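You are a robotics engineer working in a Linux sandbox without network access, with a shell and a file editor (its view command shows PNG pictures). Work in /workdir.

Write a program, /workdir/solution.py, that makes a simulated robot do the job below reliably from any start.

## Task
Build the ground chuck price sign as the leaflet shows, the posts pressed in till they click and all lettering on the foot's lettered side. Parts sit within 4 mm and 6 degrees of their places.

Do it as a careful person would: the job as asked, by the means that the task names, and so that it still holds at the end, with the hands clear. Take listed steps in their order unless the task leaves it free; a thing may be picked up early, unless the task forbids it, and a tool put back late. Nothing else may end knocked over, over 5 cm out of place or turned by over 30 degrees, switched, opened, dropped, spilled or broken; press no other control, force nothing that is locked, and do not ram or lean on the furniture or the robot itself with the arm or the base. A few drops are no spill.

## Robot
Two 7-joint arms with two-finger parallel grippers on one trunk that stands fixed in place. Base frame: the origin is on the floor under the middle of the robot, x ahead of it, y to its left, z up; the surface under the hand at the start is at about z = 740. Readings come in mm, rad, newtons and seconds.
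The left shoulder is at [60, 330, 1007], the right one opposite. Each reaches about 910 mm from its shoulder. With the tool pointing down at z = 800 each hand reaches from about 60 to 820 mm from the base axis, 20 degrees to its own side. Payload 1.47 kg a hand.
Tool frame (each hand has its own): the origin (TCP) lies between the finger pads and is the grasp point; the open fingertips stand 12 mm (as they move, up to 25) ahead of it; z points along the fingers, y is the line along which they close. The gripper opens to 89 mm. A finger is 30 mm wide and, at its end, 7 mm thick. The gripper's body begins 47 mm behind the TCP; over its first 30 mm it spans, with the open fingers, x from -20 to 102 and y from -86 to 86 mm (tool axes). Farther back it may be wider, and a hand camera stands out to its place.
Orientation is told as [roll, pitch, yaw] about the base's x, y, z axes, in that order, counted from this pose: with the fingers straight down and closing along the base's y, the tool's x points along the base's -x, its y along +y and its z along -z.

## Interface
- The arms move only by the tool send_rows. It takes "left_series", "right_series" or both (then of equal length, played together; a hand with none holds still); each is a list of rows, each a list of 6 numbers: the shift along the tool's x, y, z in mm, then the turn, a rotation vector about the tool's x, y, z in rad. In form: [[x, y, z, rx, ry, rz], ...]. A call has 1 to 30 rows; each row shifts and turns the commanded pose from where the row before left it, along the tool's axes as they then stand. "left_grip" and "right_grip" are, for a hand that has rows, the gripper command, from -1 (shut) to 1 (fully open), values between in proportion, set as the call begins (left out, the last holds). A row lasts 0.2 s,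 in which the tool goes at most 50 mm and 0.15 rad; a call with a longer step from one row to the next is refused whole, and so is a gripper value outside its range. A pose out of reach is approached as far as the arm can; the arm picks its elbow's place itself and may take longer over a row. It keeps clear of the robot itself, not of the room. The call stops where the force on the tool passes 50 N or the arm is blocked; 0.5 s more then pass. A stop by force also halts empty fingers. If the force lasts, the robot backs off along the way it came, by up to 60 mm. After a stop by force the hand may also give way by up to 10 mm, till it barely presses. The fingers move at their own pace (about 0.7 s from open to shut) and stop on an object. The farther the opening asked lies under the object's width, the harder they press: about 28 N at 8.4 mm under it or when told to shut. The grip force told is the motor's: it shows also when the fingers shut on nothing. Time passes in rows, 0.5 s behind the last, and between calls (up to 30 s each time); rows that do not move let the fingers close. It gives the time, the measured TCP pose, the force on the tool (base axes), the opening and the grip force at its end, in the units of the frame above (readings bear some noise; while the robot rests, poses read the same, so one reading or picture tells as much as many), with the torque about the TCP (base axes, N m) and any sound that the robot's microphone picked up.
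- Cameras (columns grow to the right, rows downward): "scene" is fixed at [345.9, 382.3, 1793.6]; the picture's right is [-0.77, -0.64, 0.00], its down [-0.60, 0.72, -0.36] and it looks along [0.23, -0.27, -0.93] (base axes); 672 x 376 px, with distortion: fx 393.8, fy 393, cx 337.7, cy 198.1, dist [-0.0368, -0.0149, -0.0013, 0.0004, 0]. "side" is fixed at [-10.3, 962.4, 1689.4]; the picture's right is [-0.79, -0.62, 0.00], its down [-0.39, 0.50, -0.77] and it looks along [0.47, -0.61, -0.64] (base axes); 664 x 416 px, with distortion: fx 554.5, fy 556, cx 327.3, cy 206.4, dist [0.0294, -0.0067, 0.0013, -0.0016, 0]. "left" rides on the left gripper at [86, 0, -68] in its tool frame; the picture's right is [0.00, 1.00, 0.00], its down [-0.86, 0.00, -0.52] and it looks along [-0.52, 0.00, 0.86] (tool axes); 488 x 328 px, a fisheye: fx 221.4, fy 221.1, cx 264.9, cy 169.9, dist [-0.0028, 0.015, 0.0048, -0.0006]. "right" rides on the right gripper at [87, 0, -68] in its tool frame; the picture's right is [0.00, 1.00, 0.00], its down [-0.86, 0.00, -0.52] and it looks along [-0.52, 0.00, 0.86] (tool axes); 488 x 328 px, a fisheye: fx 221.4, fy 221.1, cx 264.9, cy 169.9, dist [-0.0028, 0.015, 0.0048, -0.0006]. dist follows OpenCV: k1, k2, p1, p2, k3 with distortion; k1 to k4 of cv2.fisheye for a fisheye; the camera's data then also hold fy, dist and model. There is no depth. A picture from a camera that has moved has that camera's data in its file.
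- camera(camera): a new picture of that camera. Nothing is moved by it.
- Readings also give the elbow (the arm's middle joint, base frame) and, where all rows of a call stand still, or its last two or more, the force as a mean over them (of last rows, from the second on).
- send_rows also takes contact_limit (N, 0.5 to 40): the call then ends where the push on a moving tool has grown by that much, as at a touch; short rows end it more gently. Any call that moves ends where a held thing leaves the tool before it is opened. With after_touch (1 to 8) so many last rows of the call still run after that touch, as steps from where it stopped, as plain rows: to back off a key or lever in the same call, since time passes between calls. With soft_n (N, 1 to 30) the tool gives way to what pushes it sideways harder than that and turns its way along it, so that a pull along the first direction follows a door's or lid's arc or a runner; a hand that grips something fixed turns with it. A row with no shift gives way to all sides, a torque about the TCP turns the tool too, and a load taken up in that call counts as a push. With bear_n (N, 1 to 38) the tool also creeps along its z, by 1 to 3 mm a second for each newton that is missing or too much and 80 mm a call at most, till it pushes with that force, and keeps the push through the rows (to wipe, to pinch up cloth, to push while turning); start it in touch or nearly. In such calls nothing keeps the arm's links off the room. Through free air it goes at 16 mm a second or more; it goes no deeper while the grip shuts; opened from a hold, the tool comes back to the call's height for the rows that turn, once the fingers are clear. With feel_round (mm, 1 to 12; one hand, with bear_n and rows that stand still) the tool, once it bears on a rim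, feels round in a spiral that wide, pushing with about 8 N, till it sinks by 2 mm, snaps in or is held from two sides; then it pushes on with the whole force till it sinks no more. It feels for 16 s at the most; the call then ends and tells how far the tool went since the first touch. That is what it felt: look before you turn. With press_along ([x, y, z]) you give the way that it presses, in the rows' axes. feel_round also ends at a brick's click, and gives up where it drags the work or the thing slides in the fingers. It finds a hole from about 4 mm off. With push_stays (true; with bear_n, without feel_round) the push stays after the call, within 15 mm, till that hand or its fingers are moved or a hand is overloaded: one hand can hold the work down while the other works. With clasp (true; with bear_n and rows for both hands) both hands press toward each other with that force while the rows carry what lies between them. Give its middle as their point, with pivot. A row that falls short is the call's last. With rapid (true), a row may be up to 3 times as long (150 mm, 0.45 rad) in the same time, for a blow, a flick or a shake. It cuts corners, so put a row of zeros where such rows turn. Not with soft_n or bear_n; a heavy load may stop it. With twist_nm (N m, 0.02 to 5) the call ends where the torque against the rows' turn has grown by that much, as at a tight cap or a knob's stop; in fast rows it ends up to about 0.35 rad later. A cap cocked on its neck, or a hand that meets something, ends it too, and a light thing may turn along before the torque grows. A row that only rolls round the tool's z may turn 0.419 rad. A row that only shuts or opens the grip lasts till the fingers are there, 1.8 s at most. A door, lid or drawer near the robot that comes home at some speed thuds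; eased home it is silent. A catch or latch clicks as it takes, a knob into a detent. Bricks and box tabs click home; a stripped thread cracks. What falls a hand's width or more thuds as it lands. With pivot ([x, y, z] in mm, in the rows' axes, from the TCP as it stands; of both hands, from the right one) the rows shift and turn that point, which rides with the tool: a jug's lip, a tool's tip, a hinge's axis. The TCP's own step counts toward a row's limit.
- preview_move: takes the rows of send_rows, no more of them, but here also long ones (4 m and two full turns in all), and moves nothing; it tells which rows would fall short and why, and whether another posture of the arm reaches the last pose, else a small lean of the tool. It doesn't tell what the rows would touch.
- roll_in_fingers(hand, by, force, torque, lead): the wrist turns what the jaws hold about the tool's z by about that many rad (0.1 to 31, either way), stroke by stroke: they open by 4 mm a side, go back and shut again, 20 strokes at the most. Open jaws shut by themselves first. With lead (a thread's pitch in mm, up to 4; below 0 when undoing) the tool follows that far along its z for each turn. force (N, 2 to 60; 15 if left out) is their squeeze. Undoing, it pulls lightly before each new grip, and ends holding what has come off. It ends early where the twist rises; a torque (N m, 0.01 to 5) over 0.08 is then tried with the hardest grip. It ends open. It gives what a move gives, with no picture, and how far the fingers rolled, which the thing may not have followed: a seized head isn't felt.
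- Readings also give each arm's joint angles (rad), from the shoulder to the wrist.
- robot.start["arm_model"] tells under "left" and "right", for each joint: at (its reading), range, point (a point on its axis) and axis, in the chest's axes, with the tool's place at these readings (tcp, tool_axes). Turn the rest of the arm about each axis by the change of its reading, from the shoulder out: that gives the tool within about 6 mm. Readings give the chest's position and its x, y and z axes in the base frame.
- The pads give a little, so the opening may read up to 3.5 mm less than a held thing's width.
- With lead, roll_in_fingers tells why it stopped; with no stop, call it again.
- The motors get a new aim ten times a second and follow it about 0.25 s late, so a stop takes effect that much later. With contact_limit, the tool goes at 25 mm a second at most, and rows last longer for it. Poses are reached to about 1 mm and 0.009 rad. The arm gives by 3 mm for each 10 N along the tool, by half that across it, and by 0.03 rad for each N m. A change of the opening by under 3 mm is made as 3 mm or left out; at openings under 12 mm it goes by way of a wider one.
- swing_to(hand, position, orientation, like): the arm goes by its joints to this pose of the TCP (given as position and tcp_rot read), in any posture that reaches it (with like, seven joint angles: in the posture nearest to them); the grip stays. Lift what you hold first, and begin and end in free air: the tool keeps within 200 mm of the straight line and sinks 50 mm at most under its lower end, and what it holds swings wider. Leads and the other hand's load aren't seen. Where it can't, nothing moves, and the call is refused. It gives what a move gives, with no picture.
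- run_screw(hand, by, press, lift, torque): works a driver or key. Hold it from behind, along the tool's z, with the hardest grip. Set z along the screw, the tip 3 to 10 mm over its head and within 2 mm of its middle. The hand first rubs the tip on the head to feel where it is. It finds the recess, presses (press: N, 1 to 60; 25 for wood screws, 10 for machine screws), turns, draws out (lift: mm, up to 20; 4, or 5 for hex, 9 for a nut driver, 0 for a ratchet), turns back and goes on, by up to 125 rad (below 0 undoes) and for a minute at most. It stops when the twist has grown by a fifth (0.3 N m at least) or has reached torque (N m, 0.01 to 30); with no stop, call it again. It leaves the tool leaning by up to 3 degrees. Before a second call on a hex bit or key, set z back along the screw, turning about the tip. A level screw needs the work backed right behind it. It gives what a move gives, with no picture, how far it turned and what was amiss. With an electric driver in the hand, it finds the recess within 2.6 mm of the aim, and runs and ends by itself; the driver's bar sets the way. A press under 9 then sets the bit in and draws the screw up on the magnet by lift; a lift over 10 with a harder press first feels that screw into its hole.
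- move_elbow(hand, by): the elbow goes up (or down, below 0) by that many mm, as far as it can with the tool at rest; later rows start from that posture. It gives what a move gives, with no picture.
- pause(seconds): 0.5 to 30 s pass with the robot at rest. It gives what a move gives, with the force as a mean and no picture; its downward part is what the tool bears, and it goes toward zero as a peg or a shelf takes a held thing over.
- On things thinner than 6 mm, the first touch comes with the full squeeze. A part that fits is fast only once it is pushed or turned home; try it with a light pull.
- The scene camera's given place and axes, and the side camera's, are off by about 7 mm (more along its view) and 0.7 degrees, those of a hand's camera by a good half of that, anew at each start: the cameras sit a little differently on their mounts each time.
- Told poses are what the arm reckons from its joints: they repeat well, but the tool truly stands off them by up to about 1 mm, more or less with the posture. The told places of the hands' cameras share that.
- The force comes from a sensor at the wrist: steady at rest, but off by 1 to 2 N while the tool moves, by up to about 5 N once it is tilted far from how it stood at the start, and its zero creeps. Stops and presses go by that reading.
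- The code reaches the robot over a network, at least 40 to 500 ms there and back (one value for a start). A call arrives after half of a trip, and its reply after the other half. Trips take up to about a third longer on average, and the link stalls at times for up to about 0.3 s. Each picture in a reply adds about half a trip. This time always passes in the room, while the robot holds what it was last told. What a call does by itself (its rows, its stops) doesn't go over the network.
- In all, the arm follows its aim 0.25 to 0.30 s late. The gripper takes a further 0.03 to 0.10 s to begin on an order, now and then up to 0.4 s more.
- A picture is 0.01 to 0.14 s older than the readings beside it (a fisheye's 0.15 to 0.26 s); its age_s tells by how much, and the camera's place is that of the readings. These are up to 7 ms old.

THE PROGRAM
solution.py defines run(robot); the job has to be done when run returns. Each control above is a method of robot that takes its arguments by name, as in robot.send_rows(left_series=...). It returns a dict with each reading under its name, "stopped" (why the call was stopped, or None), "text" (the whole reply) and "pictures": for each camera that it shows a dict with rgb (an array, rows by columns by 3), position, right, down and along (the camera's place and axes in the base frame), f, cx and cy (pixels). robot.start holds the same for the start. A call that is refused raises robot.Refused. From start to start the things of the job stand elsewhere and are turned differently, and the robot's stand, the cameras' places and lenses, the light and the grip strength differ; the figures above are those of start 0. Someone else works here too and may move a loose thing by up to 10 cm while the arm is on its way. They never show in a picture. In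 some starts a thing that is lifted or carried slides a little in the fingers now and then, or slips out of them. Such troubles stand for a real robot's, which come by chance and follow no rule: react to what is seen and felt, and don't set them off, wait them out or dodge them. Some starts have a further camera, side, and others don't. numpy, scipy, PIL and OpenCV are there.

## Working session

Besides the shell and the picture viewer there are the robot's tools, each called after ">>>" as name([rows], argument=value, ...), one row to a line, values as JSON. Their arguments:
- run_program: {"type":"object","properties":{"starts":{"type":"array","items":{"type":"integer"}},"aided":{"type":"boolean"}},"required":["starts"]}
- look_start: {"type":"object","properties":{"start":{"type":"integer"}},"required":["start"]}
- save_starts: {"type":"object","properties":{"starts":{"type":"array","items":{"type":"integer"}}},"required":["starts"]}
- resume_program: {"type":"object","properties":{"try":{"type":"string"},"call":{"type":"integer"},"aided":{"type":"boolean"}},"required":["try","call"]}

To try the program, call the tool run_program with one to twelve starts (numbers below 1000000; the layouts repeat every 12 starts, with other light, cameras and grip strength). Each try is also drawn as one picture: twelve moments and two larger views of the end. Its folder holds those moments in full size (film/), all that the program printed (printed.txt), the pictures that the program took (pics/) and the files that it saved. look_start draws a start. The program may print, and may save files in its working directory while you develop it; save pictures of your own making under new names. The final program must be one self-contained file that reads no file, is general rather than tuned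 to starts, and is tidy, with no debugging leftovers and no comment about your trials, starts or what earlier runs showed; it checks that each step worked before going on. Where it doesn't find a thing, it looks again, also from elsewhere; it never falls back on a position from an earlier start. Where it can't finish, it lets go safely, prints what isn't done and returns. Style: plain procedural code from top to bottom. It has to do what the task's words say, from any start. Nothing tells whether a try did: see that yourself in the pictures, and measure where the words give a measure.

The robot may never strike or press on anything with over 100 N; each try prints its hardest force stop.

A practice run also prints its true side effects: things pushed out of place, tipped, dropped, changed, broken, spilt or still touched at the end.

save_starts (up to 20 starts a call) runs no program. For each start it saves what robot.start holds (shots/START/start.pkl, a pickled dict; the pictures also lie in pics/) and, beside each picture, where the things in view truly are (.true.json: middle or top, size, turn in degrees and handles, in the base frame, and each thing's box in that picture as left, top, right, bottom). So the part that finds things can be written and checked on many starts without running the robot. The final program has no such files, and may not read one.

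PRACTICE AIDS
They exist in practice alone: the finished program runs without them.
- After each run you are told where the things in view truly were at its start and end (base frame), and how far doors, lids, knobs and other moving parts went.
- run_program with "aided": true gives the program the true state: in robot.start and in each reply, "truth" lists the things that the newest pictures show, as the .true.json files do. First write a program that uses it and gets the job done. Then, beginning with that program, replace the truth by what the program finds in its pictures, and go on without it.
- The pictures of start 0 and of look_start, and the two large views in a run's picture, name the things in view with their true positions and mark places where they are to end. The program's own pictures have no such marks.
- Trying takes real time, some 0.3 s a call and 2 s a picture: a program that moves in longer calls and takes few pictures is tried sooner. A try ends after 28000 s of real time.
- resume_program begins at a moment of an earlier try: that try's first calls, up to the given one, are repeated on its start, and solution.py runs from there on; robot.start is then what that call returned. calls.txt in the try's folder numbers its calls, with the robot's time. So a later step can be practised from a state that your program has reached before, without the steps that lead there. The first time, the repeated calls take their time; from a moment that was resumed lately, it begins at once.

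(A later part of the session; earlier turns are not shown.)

```bash
cd /workdir && cat src/g_looking.py
```

```text
# ---------------------------------------------------------------- reading the lettering

# The signs that tiles may bear, and the lines GROUND CHUCK, PRICE PER POUND and SPECIAL.
TILE_SIGNS = '$3.98467'
TILE_ART = """
    .....++..... ............ ............ ............ ............ ............ ............ ............
    .....##..... ............ ............ ............ ............ ............ ............ ............
    ...+####.... ..++++++++.. ............ ....+##+.... ...+####+... ....+++..... ....+##+.... ..########..
    ..+######+.. ..########+. ............ ..+######... ..+######+.. ...+##+..... ...######+.. ..########..
    ..###++###.. ..+#######+. ............ ..###++###.. ..###.+###.. ...###...... ..###++##+.. ..##+++###..
    ..##+..+##+. ......+###.. ............ ..###..+##.. ..##+..+##.. ...##+...... ..##+..###.. ..++...##+..
    ..##+...##+. .....+###... ............ ..##+..+##.. ..##+..+##.. ..+##+...... ..##+..+++.. ......+##+..
    ..###....... ....+###.... ............ ..##+..+##+. ..###..###.. ..###....... ..##++++.... ......+##...
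    ..+###+..... ....####+... ............ ..###..###+. ..+######... .+##+..+++.. ..#######... ......###...
    ...+####+... .....++##+.. ............ ..+#######+. ...######... .+##+..##+.. ..#######+.. ......##+...
    .....####+.. .......+##.. ............ ...#######+. ..###++##+.. .###+++###.. ..###..###.. .....+##+...
    ......+###.. ........##+. ............ ....++++##+. ..##+..+##.. .#########+. ..##+..+##.. .....###....
    .+##...+##+. ..++....##+. ............ ..+++..+##+. ..##+..+##.. .++#######+. ..##+..+##.. .....##+....
    .+##+...##+. ..###..+##+. ............ ..###..+##+. ..##+..+##.. ....+++###+. ..##+..###.. ....+##+....
    ..###++###+. ..###..+##.. .....##..... ..+##++###.. ..###++###.. .......###.. ..###++###.. ....###.....
    ..+######+.. ..+######+.. ....+##+.... ...######+.. ..+######+.. .......###.. ...######+.. ....###.....
    ...+####+... ...+#####... .....##..... ....####+... ...+####+... .......+#+.. ....+##+.... ...+##+.....
    .....##..... .....++..... ............ ............ ............ ............ ............ ............
    .....++..... ............ ............ ............ ............ ............ ............ ............"""
LINE_ART = {'panel': """
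    ####+.+######..######..##..+##.+##+.+##.+#####+.....+####+..##..+#+.##+..##..+####+..##.+#
    +..++.+#+..##++##..##+.##..+##.####++##.##+..##+...+#+..++..##..+#+.##+..##.+#+..++..##+#+
    ++###.+#####+.+##..+#+.##..+##.+#######.##+..##+...+#+......#######.##+..##.+#+......####+
    +.+##.###.##+.+##..###+##+.+##.###.####.##+..##+...+##..+#..##..+##.##+..##.+##..++..##++#
    ####+.+#+..##..######..+#####..##+..###.######+.....+####+..##..+#+..#####+..+####+..##..+""", 'rail': """
    .+####+####++#++###++####...####+####++####...####++####.##.##+##.##+####+
    .+#+#####+####+#+.+++#+.....##+####+..##+##+..##+####++#+##.##+#####+#+.##
    .+####+####+####+...+##+....####+###+.+####...####+##..#+#+.##+#####+#+.#+
    .+#+...##+#++#+##++++#+.....##...##+..+#+#+...##...+#++#+##+##+#++##+#+.#+
    .+#....#+.#++#.+##+.+###+...#+...+###+++.++...#+....+##+..+##..++.++.+#++.""", 'flag': """
    ####+++######+####+++.#######++##..+####..+##+..
    #++++.###.+##+###+....##+..++.###..#####+..##+..
    ####+.######+.+###+...##+.....+##..##+###.+##+..
    +++##+###.....+##.....##+..++.+##.+######++##+..
    ####+++#+.....+##++++.+##+##+.+#++###++##++#####"""}
INKED = {'tile': 0.1, 'foot': 0.15, 'rail': 0.13, 'panel': 0.13, 'flag': 0.08}  # a lettered face's least contrast


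def face_in(view, item, T):
    """The lettered area of a thing at pose T: its brightness (NaN where hidden) and the pixels it gets per mm."""
    half, low, high = item.shape.text
    depth = item.shape.boxes[0][4, 1] + 0.4
    points = put(T, np.array([[x, -depth, z] for z in range(high, low - 1, -1) for x in range(-half, half + 1)]))
    eye = camera_of(view)[:3, 3]
    pixels = project(view, put(inv(camera_of(view)), points))
    screens = np.concatenate([placed(T, item.shape.boxes), screens_near(item, [eye], S.things)])
    shown = in_picture(view, pixels) & ~blocked(eye, points, screens) & ~blocked(eye, points, view.robot, 2.5)
    brightness = np.where(shown, np.log(sample(view.rgb, pixels)[:, 1] + 0.03), np.nan).reshape(high - low + 1, -1)
    slopes = [np.diff(pixels.reshape(*brightness.shape, 2), axis=axis).mean((0, 1)) for axis in (0, 1)]
    return Record(brightness=brightness, shown=shown.mean(), detail=np.linalg.svd(slopes)[1][1])


def best_face(views, item, T):
    """The best sight of the face that is the lettered one at pose T, or None if no view shows it well."""
    faces = [face_in(view, item, T) for view in views]
    faces = [f for f in faces if f.detail > 0.5 and f.shown > (0.8 if item.kind == 'tile' else 0.33)]
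    return max(faces, key=lambda f: f.detail * f.shown ** 4, default=None)


def strokes(face):
    """A face's brightness without its slow changes along the lines of text."""
    shown = np.isfinite(face.brightness)
    total, count = (ndimage.uniform_filter1d(v, 21, 1) for v in (np.where(shown, face.brightness, 0), 1.0 * shown))
    return face.brightness - total / np.maximum(count, 1e-3)


def likeness(face, rows, dark_to_light='.+#'):
    """How well a face's marks match a drawing, at the best of small shifts."""
    shown = np.isfinite(face.brightness)

    def marks(picture):
        fine, broad = (ndimage.gaussian_filter(np.where(shown, picture, 0), blur)[shown]
                       / ndimage.gaussian_filter(1.0 * shown, blur)[shown] for blur in (1, 6))
        return unit(fine - broad)

    drawn = cv2.resize(np.array([[dark_to_light.index(c) for c in row] for row in rows], float), shown.shape[::-1])
    seen = marks(np.exp(face.brightness))
    return max(seen @ marks(ndimage.shift(drawn, by, order=0, mode='nearest')) for by in product(range(-2, 3), repeat=2))


def read_glyph(face):
    """The sign on a tile's face, or None if it is not plain to read."""
    scores = [likeness(face, TILE_ART.split()[k::len(TILE_SIGNS)], '#+.') for k in range(len(TILE_SIGNS))]
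    second, best = np.sort(scores)[-2:]
    return TILE_SIGNS[np.argmax(scores)] if best > 0.75 and 1 - best < 0.75 * (1 - second) else None


def head_over_heels(item):
    return pose(item.shape.middle, np.pi * Y) @ pose(-item.shape.middle)


def turn_frame(item, half_turn):
    """Notes that a thing lies the other way round than was thought."""
    item.T, item.home = item.T @ half_turn, item.home @ half_turn
    for held in S.held.values():
        if held and held.item is item:
            held.grip = half_turn @ held.grip


def read_lettering(item, views):
    """Learns what the views tell about which face of a thing is lettered, which way up, and with what."""
    faces = [best_face(views, item, T) for T in (item.T, item.T @ FACING_AWAY)]
    if not any(faces):
        return
    front, back = (np.nanstd(strokes(face)) if face else INKED[item.kind] for face in faces)
    if back > front:
        turn_frame(item, FACING_AWAY)
        item.sign = None
    item.sided, face = True, faces[int(back > front)]
    if item.sign or face is None or max(front, back) < INKED[item.kind]:
        return
    if item.kind == 'tile':
        item.sign = read_glyph(face)
    elif item.kind in LINE_ART:
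        rows = LINE_ART[item.kind].split()
        upright = likeness(face, rows)
        inverted = likeness(face, [row[::-1] for row in rows[::-1]]) if item.kind != 'flag' else 0
        if max(upright, inverted) > 0.55:
            turn_frame(item, UPRIGHT if upright > inverted else head_over_heels(item))
            item.sign = item.kind
    else:
        item.sign = item.kind


# ---------------------------------------------------------------- looking round

# Where a hand takes pictures of the table: how far ahead and to its own side, how far it turns inward and leans ahead.
STATIONS = (((400, 0, 0, 0), (400, 260, 0, 0), (420, 500, 0, 0), (620, 490, 0, 0), (620, 260, 0, 0), (620, 50, 0, 0),
             (680, 70, 0, 0.45), (700, 330, 0, 0.45)),
            ((470, 130, 0.5, 0), (640, 160, 1.3, 0), (700, 400, 1.0, 0.3), (520, 600, 0.8, 0.2), (330, 380, 0.3, 0)),
            ((330, 60, -0.6, 0), (560, 30, -1.2, 0.2), (560, 330, -0.7, 0.3), (600, 480, 2.0, 0), (560, 150, 2.4, 0)))
# How many things of each kind to look for; kinds that look alike are sought together.
STOCK = ({'leaflet': 1}, {'panel': 1}, {'spare panel': 1}, {'flag': 1}, {'tile': 12}, {'bar': 1, 'rail': 1},
         {'tile holder': 2, 'post holder': 1})


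def look(*hands):
    """Fresh views from the cameras of these hands."""
    act('pause', seconds=0.5)
    robot = np.concatenate([arm_boxes(hand, loaded=False) for hand in HANDS])
    return [make_view(hand, S.robot.camera(camera=hand)['pictures'][hand], tool_now(hand), robot) for hand in hands]


def tour():
    """Views of the table from high up, by one free hand after the other; each tour takes other stations."""
    views = []
    for hand in [hand for hand in HANDS if not S.held[hand]]:
        side = np.sign(S.arm[hand].points[1, 1])
        park(OTHER[hand])
        set_gap(hand, OPEN)
        tools = np.array([pose([x, side * y, 1010], -side * turn * Z) @ pose(turn=(0.09 - lean) * Y) @ POINTING_DOWN
                          for x, y, turn, lean in STATIONS[S.tours % len(STATIONS)]])
        q, reached = inverse(hand, tools)
        for posture in q[reached]:
            if path := find_path(hand, posture, surroundings(hand)):
                follow(hand, path)
                views += look(hand)
        park(hand)
    S.tours += 1
    return views


def of_kind(*kinds):
    return [t for t in S.things if t.kind in kinds]


def is_built_in(item):
    return any(item is part for part in S.sign)


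def is_held(item):
    return any(held and held.item is item for held in S.held.values())


def loose(kind):
    return [t for t in of_kind(kind) if not is_built_in(t)]


def others_than(item):
    return [t for t in S.things if t is not item]


def is_still_there(item, views):
    same = best_fit(best_views(views, item), [thing(item.kind, item.T)], others_than(item), ON_TABLE, (2, 2))
    return same.seen < 12 or same.quality > 0.6 * min(item.quality, 0.6) and norm(middle_of(same) - middle_of(item)) < 4


def add_holder(item, views):
    """If an upright panel or flag stands in a holder, notes the holder and sets the part in its middle."""
    kind = item.kind.split()[-1] + ' holder'
    nearby = [thing(kind, holder_under(item, kind).T @ pose(across * Y)) for across in (0, -9, 9)]
    holder = best_fit(best_views(views, item), nearby, S.things, ON_TABLE, (8, 5, 3, 2, 2))
    if holder.quality > 0.3:
        item.T = holder.T @ pose(RESTS[item.kind][0][1] * Z)
        S.things += [holder] if has_room(holder, S.things) else []


def follow_foot(space):
    """Moves the sign to where its foot is seen, if the foot matches better there than where it was."""
    others = [t for t in S.things if not is_built_in(t)]
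    if found := find(space, ['foot'], others, 0.3):
        best = best_fit(best_views(space.views, found), [thing('foot', S.foot.T), found], others, ON_TABLE)
        T = best.T if best.T[:3, 0] @ S.foot.T[:3, 0] > 0 else best.T @ FACING_AWAY
        for part in S.sign[::-1]:
            part.T = T @ inv(S.foot.T) @ part.T


def take_stock(views):
    """Brings the list of things up to date with these views; returns the space that they show."""
    S.things = [t for t in S.things if is_built_in(t) or is_held(t) or is_still_there(t, views)]
    zone = table_zone(views)
    space = scan(views, zone)
    follow_foot(space)
    for counts in STOCK:
        while (kinds := [kind for kind in counts if len(of_kind(kind)) < counts[kind]]) and (
                item := find(space, kinds, S.things, 0 if 'leaflet' in counts else 0.38)):
            S.things.append(item)
            if item.kind == 'leaflet' and item.T[0, 1] < 0:
                item.T = item.T @ FACING_AWAY
            if item.kind in ('panel', 'spare panel', 'flag') and item.T[2, 2] > 0.9:
                add_holder(item, views)
    for holder in of_kind('post holder') if len(of_kind('post')) < 2 else ():
        for post in posts_in(holder, views, S.things)[:2]:
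            if post.quality > 0.28 and len(of_kind('post')) < 2 and has_room(post, of_kind('post')):
                S.things.append(post)
    for heights in (space, scan(views, zone, POST_TOPS)) if len(of_kind('post')) < 2 else ():
        while len(of_kind('post')) < 2 and (item := find(heights, ['post'], S.things, 0.4)):
            S.things.append(item)
    return space


def first_look():
    """Learns how the cameras sit and see, and finds the foot and everything else."""
    S.views += tour()
    S.first_views = S.first_views or list(S.views)
    for hand in HANDS:
        own = [view for view in S.views if view.hand == hand]
        S.mount[hand] = find_mount(own, gap_now(hand))
        S.table_colour[hand] = table_colour(own)
    for view in S.views:
        view.labels = None
    S.foot = find(scan(S.views, table_zone(S.views)), ['foot'], [], 0.15)
    if not S.foot:
        raise Setback('the foot was not found')
    true_up_mounts(S.views, S.foot)
    S.things, S.sign = [S.foot], [S.foot]
    take_stock(S.views)


def merit(item):
    """How well a match may stand for a part that was lost: less where nothing has changed since the first tour."""
    as_before = surface_shows(['as before'], best_views(S.views, item), item, skin_of(item), others_than(item))
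    return item.quality * (1 - 0.6 * as_before.sum() / (len(as_before) + 1))


def search(kind):
    """Looks over the table anew. Unless that plainly shows a further part of the given kind, it also looks for one
    that lies askew, on the table or on the sign; such a match is passed over the next time."""
    S.views, known = S.views[-20:] + tour(), loose(kind)
    space, S.missing = take_stock(S.views), None
    found = [t for t in loose(kind) if all(t is not k for k in known)]
    if kind not in RESTS or any(merit(t) > 0.6 for t in found):
        return
    others = [t for t in S.things if all(t is not f for f in found)]
    round_sign = scan(S.views, S.foot.T[:2, 3] + np.array([[-200], [200]]), layers=62)
    matches = [match for where in (space, round_sign) for match in find_fallen(where, kind, others + S.guessed)]
    _, item = max(matches, key=lambda match: match[0], default=(0, None))
    if item and all(merit(item) > 1.15 * merit(t) if has_room(item, [t]) else item.quality > 1.1 * t.quality for t in found):
        S.things, S.guessed = others + [item], S.guessed + [thing(kind, item.T)]
    else:
        S.guessed = []


def face_points(item):
    half, low, high = item.shape.text
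    return put(item.T, np.array(list(product((-half, 0, half), [-item.shape.boxes[0][4, 1] - 1], (low, high)))))


def view_of(hands, points, facing, cone, distances=(190, 300), **options):
    """Takes the first of these hands that can see the points to a viewpoint, and returns that hand."""
    for hand in hands:
        path = plan_view(hand, points, facing, cone, distances, **options)
        if path:
            follow(hand, path)
            return hand
    return None


def on_the_table(item, T):
    """A pose lowered or raised till the thing touches the table."""
    return pose((TABLE - put(T, corners(item.shape.boxes))[:, 2].min()) * Z) @ T


def end_for_end(item):
    """Half turns after which a part looks much the same; a post's black plug may not show against what is behind it."""
    if item.kind == 'post':
        return [pose(plug * Z) @ head_over_heels(item) for plug in (0, 22)]
    return [head_over_heels(item)] * (item.kind not in ('foot', 'panel') and not item.sign)


def settle(item, views):
    """Fits a resting thing to close views, also moved, turned about or leaning; returns how well it fits."""
    others = others_than(item)
    holders = [t for t in others if 'holder' in t.kind and distance_to(item.T[:3, 3], boxes_of([t]))[0] < 0]
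    if holders and stands_raised(item):
        fit(views, [([item, holders[0]], (1.5, 1.5, 0.01, 1e-4, 1e-4, 0.02))], others, (5, 3, 2, 2))
        best = best_fit(views, [thing(item.kind, item.T)], others, (1, 1, 0.01, 0.005, 0.005, 0.005))
    else:
        poses = [about_middle(item, pose(turn=a * Z)) for a in (0, 0.12, -0.12)]
        poses += [item.T @ turn for turn in end_for_end(item)]
        around = middle_of(item)[:2] + np.array([[-1], [1]]) * (item.shape.size.max() / 2 + 110)
        poses += [rival.T for rival in [find(scan(views, around), [item.kind], others)] if rival]
        best = best_fit(views, [thing(item.kind, T) for T in poses], others, ON_TABLE, (8, 5, 3, 2, 2))
        leans = [about_middle(best, pose(turn=best.T[:3, :3] @ (a * axis))) for a in (0.25, -0.25)
                 for axis in (X, Y, Z) if abs(best.T[2, :3] @ axis) < 0.7]
        leaning = best_fit(views, [thing(item.kind, T) for T in [best.T, item.T] + [on_the_table(best, T) for T in leans]],
                           others, ANYHOW, (8, 5, 3, 2, 2))
        if leaning.quality > 1.15 * best.quality + 0.03:
            best = leaning
            best.T = max(best.T, on_the_table(best, best.T), key=lambda T: T[2, 3])
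    best.quality *= item is S.foot or has_room(best, S.sign, 7)
    if best.quality > 0.3:
        if norm(step_between(item.T, best.T)[3:]) > 0.5:
            item.sign, item.sided = None, False
        item.T, item.quality = best.T, best.quality
    return best.quality


def refit_neighbours(item, views):
    """Sets the places of the things that lie close round a part by close views of it."""
    for other in others_than(item):
        if not is_built_in(other) and 2 < clearance(boxes_of([other]), boxes_of([item]), 50) < 45:
            same = best_fit(views, [thing(other.kind, other.T)], others_than(other), (2, 2, 0.01, 1e-4, 1e-4, 0.02), (4, 3, 2, 2))
            if same.quality > 0.4 and same.seen > 25:
                other.T = same.T


def forget(item, views=()):
    """Notes that a thing is not where it was, and that older views of the table no longer hold."""
    if item is not S.foot:
        S.things, S.sign = others_than(item), [part for part in S.sign if part is not item]
    S.views, S.tours, S.missing = list(views), 0, item.kind
    S.unpressed = None if item is S.unpressed else S.unpressed


def nearest_hands(point):
    return sorted(HANDS, key=lambda hand: norm(S.arm[hand].points[1] - point))


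def examine(item):
    """Looks closely at a resting thing until its pose is certain, and reads it if a camera can get to its face."""
    middle = middle_of(item)
    hands = nearest_hands(middle)
    toward = unit((S.arm[hands[0]].points[1] - middle) * [1, 1, 0])
    if item.shape.text and abs(item.T[2, 1]) < 0.5:
        toward = item.T[:3, 1] * np.sign(item.T[:3, 1] @ toward)
    top = corners(boxes_of([item])[:1])
    top = top[top[:, 2] >= middle[2]] + 2 * Z
    views, quality = [], 0.0
    for turn in (0.7, -0.7, 0, 1.6, -1.6, np.pi):
        hand = view_of(hands, top, Z + pose(turn=turn * Z)[:3, :3] @ toward, 0.4)
        views += look(hand) if hand else []
        if hand and len(views) > 1:
            quality = settle(item, views)
            if quality > 0.45 or quality < 0.3 and len(views) > 2:
                break
    if quality < 0.3 and len(views) > 1:
        forget(item, views)
        raise Setback(f'the {item.kind} is not where it was')
    if norm(middle_of(item) - middle) > 30:
        S.views = []
        raise Setback(f'the {item.kind} has moved')
    if len(views) > 1:
        refit_neighbours(item, views)
    if item.shape.text:
        if not item.sided and item.T[:3, 1] @ (toward + Z) > 0:
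            turn_frame(item, FACING_AWAY)
        read_lettering(item, views)
        for _ in range(2):
            if item.sign or item.T[2, 1] > 0.5:
                break
            hand = view_of(hands, face_points(item), 0.6 * Z - item.T[:3, 1], 0.45, (165, 240))
            read_lettering(item, look(hand) if hand else [])
```

```bash
cd /workdir && ./lg 021_start60 | grep -v -E '^ *(#|@)' | awk '/bar/{f=1} f' | grep -v stock | tail -n +1 | awk '/INJECT.*bar|inject bar/{g=1} g' | cut -c1-150 | head -190
```

```text
 INJECT drop bar [616.3, 105.7, 987.0]
< put_in SETBACK the bar slipped out of the left hand
> check_seat
 < measure_sign 0.61 cpu0.1
 truth sign foot est-true [-0.05 1.43 0.] yaw -90.0 tilt 0 est yaw -89.8 tilt 0.0
 seat? bar False q0.14 [-2.14 1.77 0.21 0.01 -0.12 0.66]
 < measure_sign 0.58 cpu0.1
 truth sign foot est-true [0.66 1.17 0.] yaw -90.0 tilt 0 est yaw -89.6 tilt 0.0
 seat? bar False q0.11 [-1.26 0.2 11.84 -0.04 -0.59 0.8]
< check_seat SETBACK the bar is not in its seat
> examine <bar [683.28 96.29 755.] q0.45>
 < settle 0.41 <bar [682.91 96.62 759.73] q0.41> cpu0.7
 < settle 0.40 <bar [682.44 96.83 758.52] q0.40> cpu0.9
 < settle 0.62 <bar [676.62 96.5 757.65] q0.62> cpu1.0
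< examine None <bar [676.62 96.5 757.65] q0.62> cpu3.4
 truth cross bar est-true [1.62 0.5 0.65] yaw -87.0 tilt 148 est yaw -86.7 tilt 150.5
< plan_pick {cost=9.86 hand=left width=27.00 spare=12} <bar [676.62 96.5 757.65] q0.62> cpu0.8
> pick_up <bar [676.62 96.5 757.65] q0.62> {cost=9.86 hand=left width=27.00 spare=12}
< pick_up SETBACK the left hand missed the bar
> examine <bar [676.62 96.5 757.65] q0.62>
 < settle 0.52 <bar [676.55 95.59 757.26] q0.52> cpu0.7
< examine None <bar [676.55 95.59 757.26] q0.52> cpu0.9
 truth cross bar est-true [1.55 0.59 0.26] yaw -86.0 tilt 146 est yaw -85.7 tilt 150.5
< plan_pick {cost=10.24 hand=left width=27.00 spare=12} <bar [676.55 95.59 757.26] q0.52> cpu0.8
> pick_up <bar [676.55 95.59 757.26] q0.52> {cost=10.24 hand=left width=27.00 spare=12}
< pick_up SETBACK the left hand missed the bar
> examine <bar [676.55 95.59 757.26] q0.52>
 < settle 0.54 <bar [677.05 95.39 756.28] q0.54> cpu0.7
< examine None <bar [677.05 95.39 756.28] q0.54> cpu0.9
 truth cross bar est-true [2.05 1.39 -0.72] yaw -85.0 tilt 145 est yaw -84.7 tilt 150.5
< plan_pick {cost=10.20 hand=right width=27.00 spare=12} <bar [677.05 95.39 756.28] q0.54> cpu0.9
> pick_up <bar [677.05 95.39 756.28] q0.54> {cost=10.20 hand=right width=27.00 spare=12}
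< pick_up SETBACK the right hand missed the bar
> examine <bar [677.05 95.39 756.28] q0.54>
 < settle 0.44 <bar [674.31 94.98 752.87] q0.44> cpu0.7
 < settle 0.52 <bar [673.81 94.05 753.42] q0.52> cpu0.7
< examine None <bar [673.81 94.05 753.42] q0.52> cpu1.6
 truth cross bar est-true [-0.19 -0.95 0.42] yaw -94.0 tilt 90 est yaw -93.1 tilt 150.5
< plan_pick {cost=8.01 hand=right width=27.00 spare=7} <bar [673.81 94.05 753.42] q0.52> cpu0.7
> pick_up <bar [673.81 94.05 753.42] q0.52> {cost=8.01 hand=right width=27.00 spare=7}
< pick_up SETBACK the bar has moved
> examine <bar [673.81 94.05 753.42] q0.52>
 < settle 0.50 <bar [675.08 95.48 750.53] q0.50> cpu0.7
< examine None <bar [675.08 95.48 750.53] q0.50> cpu1.0
 truth cross bar est-true [1.08 0.48 -2.47] yaw -94.0 tilt 90 est yaw -94.1 tilt 150.5
< plan_pick {cost=12.17 hand=right width=27.00 spare=7} <bar [675.08 95.48 750.53] q0.50> cpu0.9
> pick_up <bar [675.08 95.48 750.53] q0.50> {cost=12.17 hand=right width=27.00 spare=7}
< pick_up SETBACK the bar has moved
> examine <bar [675.08 95.48 750.53] q0.50>
 < settle 0.51 <bar [684.92 94.61 753.5] q0.51> cpu0.6
< examine None <bar [684.92 94.61 753.5] q0.51> cpu0.8
 truth cross bar est-true [10.92 -0.39 0.5] yaw -94.0 tilt 90 est yaw 85.8 tilt 90.0
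< plan_pick None <bar [684.92 94.61 753.5] q0.51> cpu0.8
> drag <bar [684.92 94.61 753.5] q0.51>
< drag None <bar [681.6 49.74 753.5] q0.51> cpu0.3
> examine <bar [681.6 49.74 753.5] q0.51>
 < settle 0.59 <bar [676.97 53.21 753.5] q0.59> cpu0.7
< examine None <bar [676.97 53.21 753.5] q0.59> cpu0.9
 truth cross bar est-true [2.97 1.21 0.5] yaw -94.0 tilt 90 est yaw -94.2 tilt 90.0
< plan_pick {cost=11.01 hand=left width=30.00 spare=12} <bar [676.97 53.21 753.5] q0.59> cpu0.8
> pick_up <bar [676.97 53.21 753.5] q0.59> {cost=11.01 hand=left width=30.00 spare=12}
< pick_up None <bar [673.71 53.97 821.39] q0.59> cpu0.1
< plan_handover {width=27.00} cpu0.5
> hand_over left {width=27.00}
 < measure_held 0.35 cpu1.0
 truth cross bar est-true [0.54 0.37 -1.42] yaw -40.0 tilt 45 est yaw -39.9 tilt 43.6
< hand_over None cpu1.2
> put_in right {cost=0.30 spare=14.00}
 < watch True cpu0.2
 < measure_sign 0.61 cpu0.1
 truth sign foot est-true [0.23 1.26 0.] yaw -90.0 tilt 0 est yaw -89.5 tilt 0.0
 < measure_held 0.69 cpu0.1
 truth cross bar est-true [0.33 0.77 -1.37] yaw -90.0 tilt 3 est yaw -89.5 tilt 0.6
 < measure_sign 0.62 cpu0.1
 truth sign foot est-true [0.04 1.17 0.] yaw -90.0 tilt 0 est yaw -89.6 tilt 0.0
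 < measure_held 0.62 cpu0.1
 truth cross bar est-true [0.41 0.55 -1.44] yaw -90.0 tilt 3 est yaw -89.6 tilt 0.8
< put_in None cpu0.7
> check_seat
 < measure_sign 0.64 cpu0.1
 truth sign foot est-true [0.09 1.05 0.] yaw -90.0 tilt 0 est yaw -89.6 tilt 0.0
 seat? bar True q0.43 [-0.62 -0.55 -1.53 -0. 0.3 -0.08]
< check_seat None cpu0.1
> examine <flag [750.56 133.69 767.5] q0.58>
 < settle 0.58 <flag [745.21 138.46 769.19] q0.58> cpu0.3
 ink flag [None, None] None
 ink flag [None, None] None
 ink flag [None, None] None
< examine None <flag [745.21 138.46 769.19] q0.58> cpu0.7
 truth offer flag est-true [6.21 -2.54 -7.81] yaw -101.0 tilt 11 est yaw -106.4 tilt 13.8
< plan_pick None <flag [745.21 138.46 769.19] q0.58> cpu1.2
> drag <flag [745.21 138.46 769.19] q0.58>
< drag None <flag [690.01 196.36 769.19] q0.58> cpu0.6
> examine <flag [690.01 196.36 769.19] q0.58>
 < settle 0.03 <flag [690.01 196.36 769.19] q0.58> cpu0.3
 < settle 0.03 <flag [690.01 196.36 769.19] q0.58> cpu0.4
< examine SETBACK the flag is not where it was
> examine <flag [715.71 150.72 776.5] q0.54>
 < settle 0.43 <flag [717.15 148.49 767.82] q0.43> cpu0.4
 < settle 0.43 <flag [717.37 149.13 768.12] q0.43> cpu0.4
 < settle 0.43 <flag [717.95 151.15 768.37] q0.43> cpu0.5
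 < settle 0.37 <flag [718.07 151.35 768.36] q0.37> cpu0.6
 ink flag [None, None] None
 ink flag [None, None] None
 ink flag [None, None] None
< examine None <flag [718.07 151.35 768.36] q0.37> cpu2.7
 truth offer flag est-true [-1.93 0.35 -9.64] yaw -110.0 tilt 41 est yaw -106.5 tilt 25.2
< plan_pick {cost=1.38 hand=left width=6.00 spare=14.00} <flag [718.07 151.35 768.36] q0.37> cpu0.7
> pick_up <flag [718.07 151.35 768.36] q0.37> {cost=1.38 hand=left width=6.00 spare=14.00}
< pick_up SETBACK the flag has moved
> examine <flag [718.07 151.35 768.36] q0.37>
 < settle 0.39 <flag [718.61 154.11 768.11] q0.39> cpu0.4
 < settle 0.41 <flag [719.72 156.64 767.46] q0.41> cpu0.4
 < settle 0.31 <flag [719.57 157.64 767.9] q0.31> cpu0.4
 ink flag [None, None] None
 ink flag [None, None] None
 ink flag [None, None] None
< examine None <flag [719.57 157.64 767.9] q0.31> cpu2.1
 truth offer flag est-true [-0.43 6.64 -10.1] yaw -110.0 tilt 41 est yaw -110.1 tilt 25.1
< plan_pick {cost=1.36 hand=left width=6.00 spare=14.00} <flag [719.57 157.64 767.9] q0.31> cpu0.7
> pick_up <flag [719.57 157.64 767.9] q0.31> {cost=1.36 hand=left width=6.00 spare=14.00}
< pick_up SETBACK the flag has moved
> examine <flag [719.57 157.64 767.9] q0.31>
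 < settle 0.33 <flag [718.25 156.67 768.36] q0.33> cpu0.3
 < settle 0.31 <flag [718.09 154.9 768.84] q0.31> cpu0.4
 < settle 0.36 <flag [719. 152.99 767.99] q0.36> cpu0.5
 < settle 0.36 <flag [719.18 153.13 767.86] q0.36> cpu0.5
 ink flag [None, None] None
 ink flag [None, None] None
 ink flag [None, None] None
< examine None <flag [719.18 153.13 767.86] q0.36> cpu2.7
 truth offer flag est-true [-0.82 2.13 -10.14] yaw -110.0 tilt 41 est yaw -110.6 tilt 25.1
< plan_pick {cost=1.40 hand=left width=6.00 spare=14.00} <flag [719.18 153.13 767.86] q0.36> cpu0.7
> pick_up <flag [719.18 153.13 767.86] q0.36> {cost=1.40 hand=left width=6.00 spare=14.00}
< pick_up SETBACK the flag has moved
> examine <flag [719.18 153.13 767.86] q0.36>
 < settle 0.36 <flag [719.2 155.52 767.34] q0.36> cpu0.3
 < settle 0.32 <flag [719.01 157.08 768.26] q0.32> cpu0.3
 < settle 0.36 <flag [718.43 157.62 769.18] q0.36> cpu0.4
 < settle 0.37 <flag [718.12 158.46 769.79] q0.37> cpu0.5
 ink flag [None, None] None
 ink flag [None, None] None
 ink flag [None, None] None
< examine None <flag [718.12 158.46 769.79] q0.37> cpu2.6
 truth offer flag est-true [-1.88 7.46 -8.21] yaw -110.0 tilt 41 est yaw -112.6 tilt 25.4
< plan_pick {cost=1.16 hand=left width=6.00 spare=14.00} <flag [718.12 158.46 769.79] q0.37> cpu0.7
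> pick_up <flag [718.12 158.46 769.79] q0.37> {cost=1.16 hand=left width=6.00 spare=14.00}
< pick_up SETBACK the flag has moved
> examine <flag [718.12 158.46 769.79] q0.37>
 < settle 0.47 <flag [721.09 154.82 771.62] q0.47> cpu0.3
 ink flag [None, None] None
 ink flag [None, None] None
 ink flag [None, None] None
< examine None <flag [721.09 154.82 771.62] q0.47> cpu0.9
 truth offer flag est-true [1.09 3.82 -6.38] yaw -110.0 tilt 41 est yaw -108.7 tilt 19.1
< plan_pick {cost=0.90 hand=left width=6.00 spare=14.00} <flag [721.09 154.82 771.62] q0.47> cpu0.7
> pick_up <flag [721.09 154.82 771.62] q0.47> {cost=0.90 hand=left width=6.00 spare=14.00}
< pick_up SETBACK the flag has moved
> examine <flag [721.09 154.82 771.62] q0.47>
 < settle 0.35 <flag [721.42 155.47 771.66] q0.35> cpu0.3
 < settle 0.33 <flag [721.08 155.35 771.47] q0.33> cpu0.4
 < settle 0.31 <flag [720.29 154.19 771.71] q0.31> cpu0.5
 < settle 0.28 <flag [720.29 154.19 771.71] q0.31> cpu0.6
< examine SETBACK the flag is not where it was
> examine <flag [719.72 153.93 781.03] q0.85>
 < settle 0.75 <flag [718.86 151.03 782.29] q0.75> cpu0.3
 ink flag [None, None] None
< examine None <flag [718.86 151.03 782.29] q0.75> cpu0.6
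 truth offer flag est-true [-1.14 0.03 4.29] yaw -110.0 tilt 41 est yaw -112.6 tilt 42.5
< plan_pick {cost=2.04 hand=left width=6.00 spare=14.00} <flag [718.86 151.03 782.29] q0.75> cpu0.6
> pick_up <flag [718.86 151.03 782.29] q0.75> {cost=2.04 hand=left width=6.00 spare=14.00}
< pick_up SETBACK the left hand missed the flag
> examine <flag [718.86 151.03 782.29] q0.75>
 < settle 0.21 <flag [718.86 151.03 782.29] q0.75> cpu0.4
 < settle 0.75 <flag [686.23 155.94 751.42] q0.75> cpu0.5
< examine SETBACK the flag has moved
> examine <flag [686.23 155.94 751.42] q0.75>
 < settle 0.64 <flag [686.36 156. 751.43] q0.64> cpu0.3
 ink flag ['0.009 d0.81 s1.00', None] None
< examine None <flag [686.36 156. 751.43] q0.64> cpu0.7
 truth offer flag est-true [-8.64 2. -3.57] yaw -101.0 tilt 117 est yaw 79.3 tilt 72.2
< plan_pick None <flag [686.36 156. 751.43] q0.64> cpu0.5
> drag <flag [686.36 156. 751.43] q0.64>
< drag None <flag [721.69 342.68 751.43] q0.64> cpu0.6
> examine <flag [721.69 342.68 751.43] q0.64>
 < settle 0.81 <flag [727.7 313.56 743.] q0.81> cpu0.3
< examine SETBACK the flag has moved
> examine <flag [727.7 313.56 743.] q0.81>
 < settle 0.82 <flag [727.8 313.64 743.] q0.82> cpu0.3
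 ink flag ['0.007 d0.89 s1.00', None] None
```

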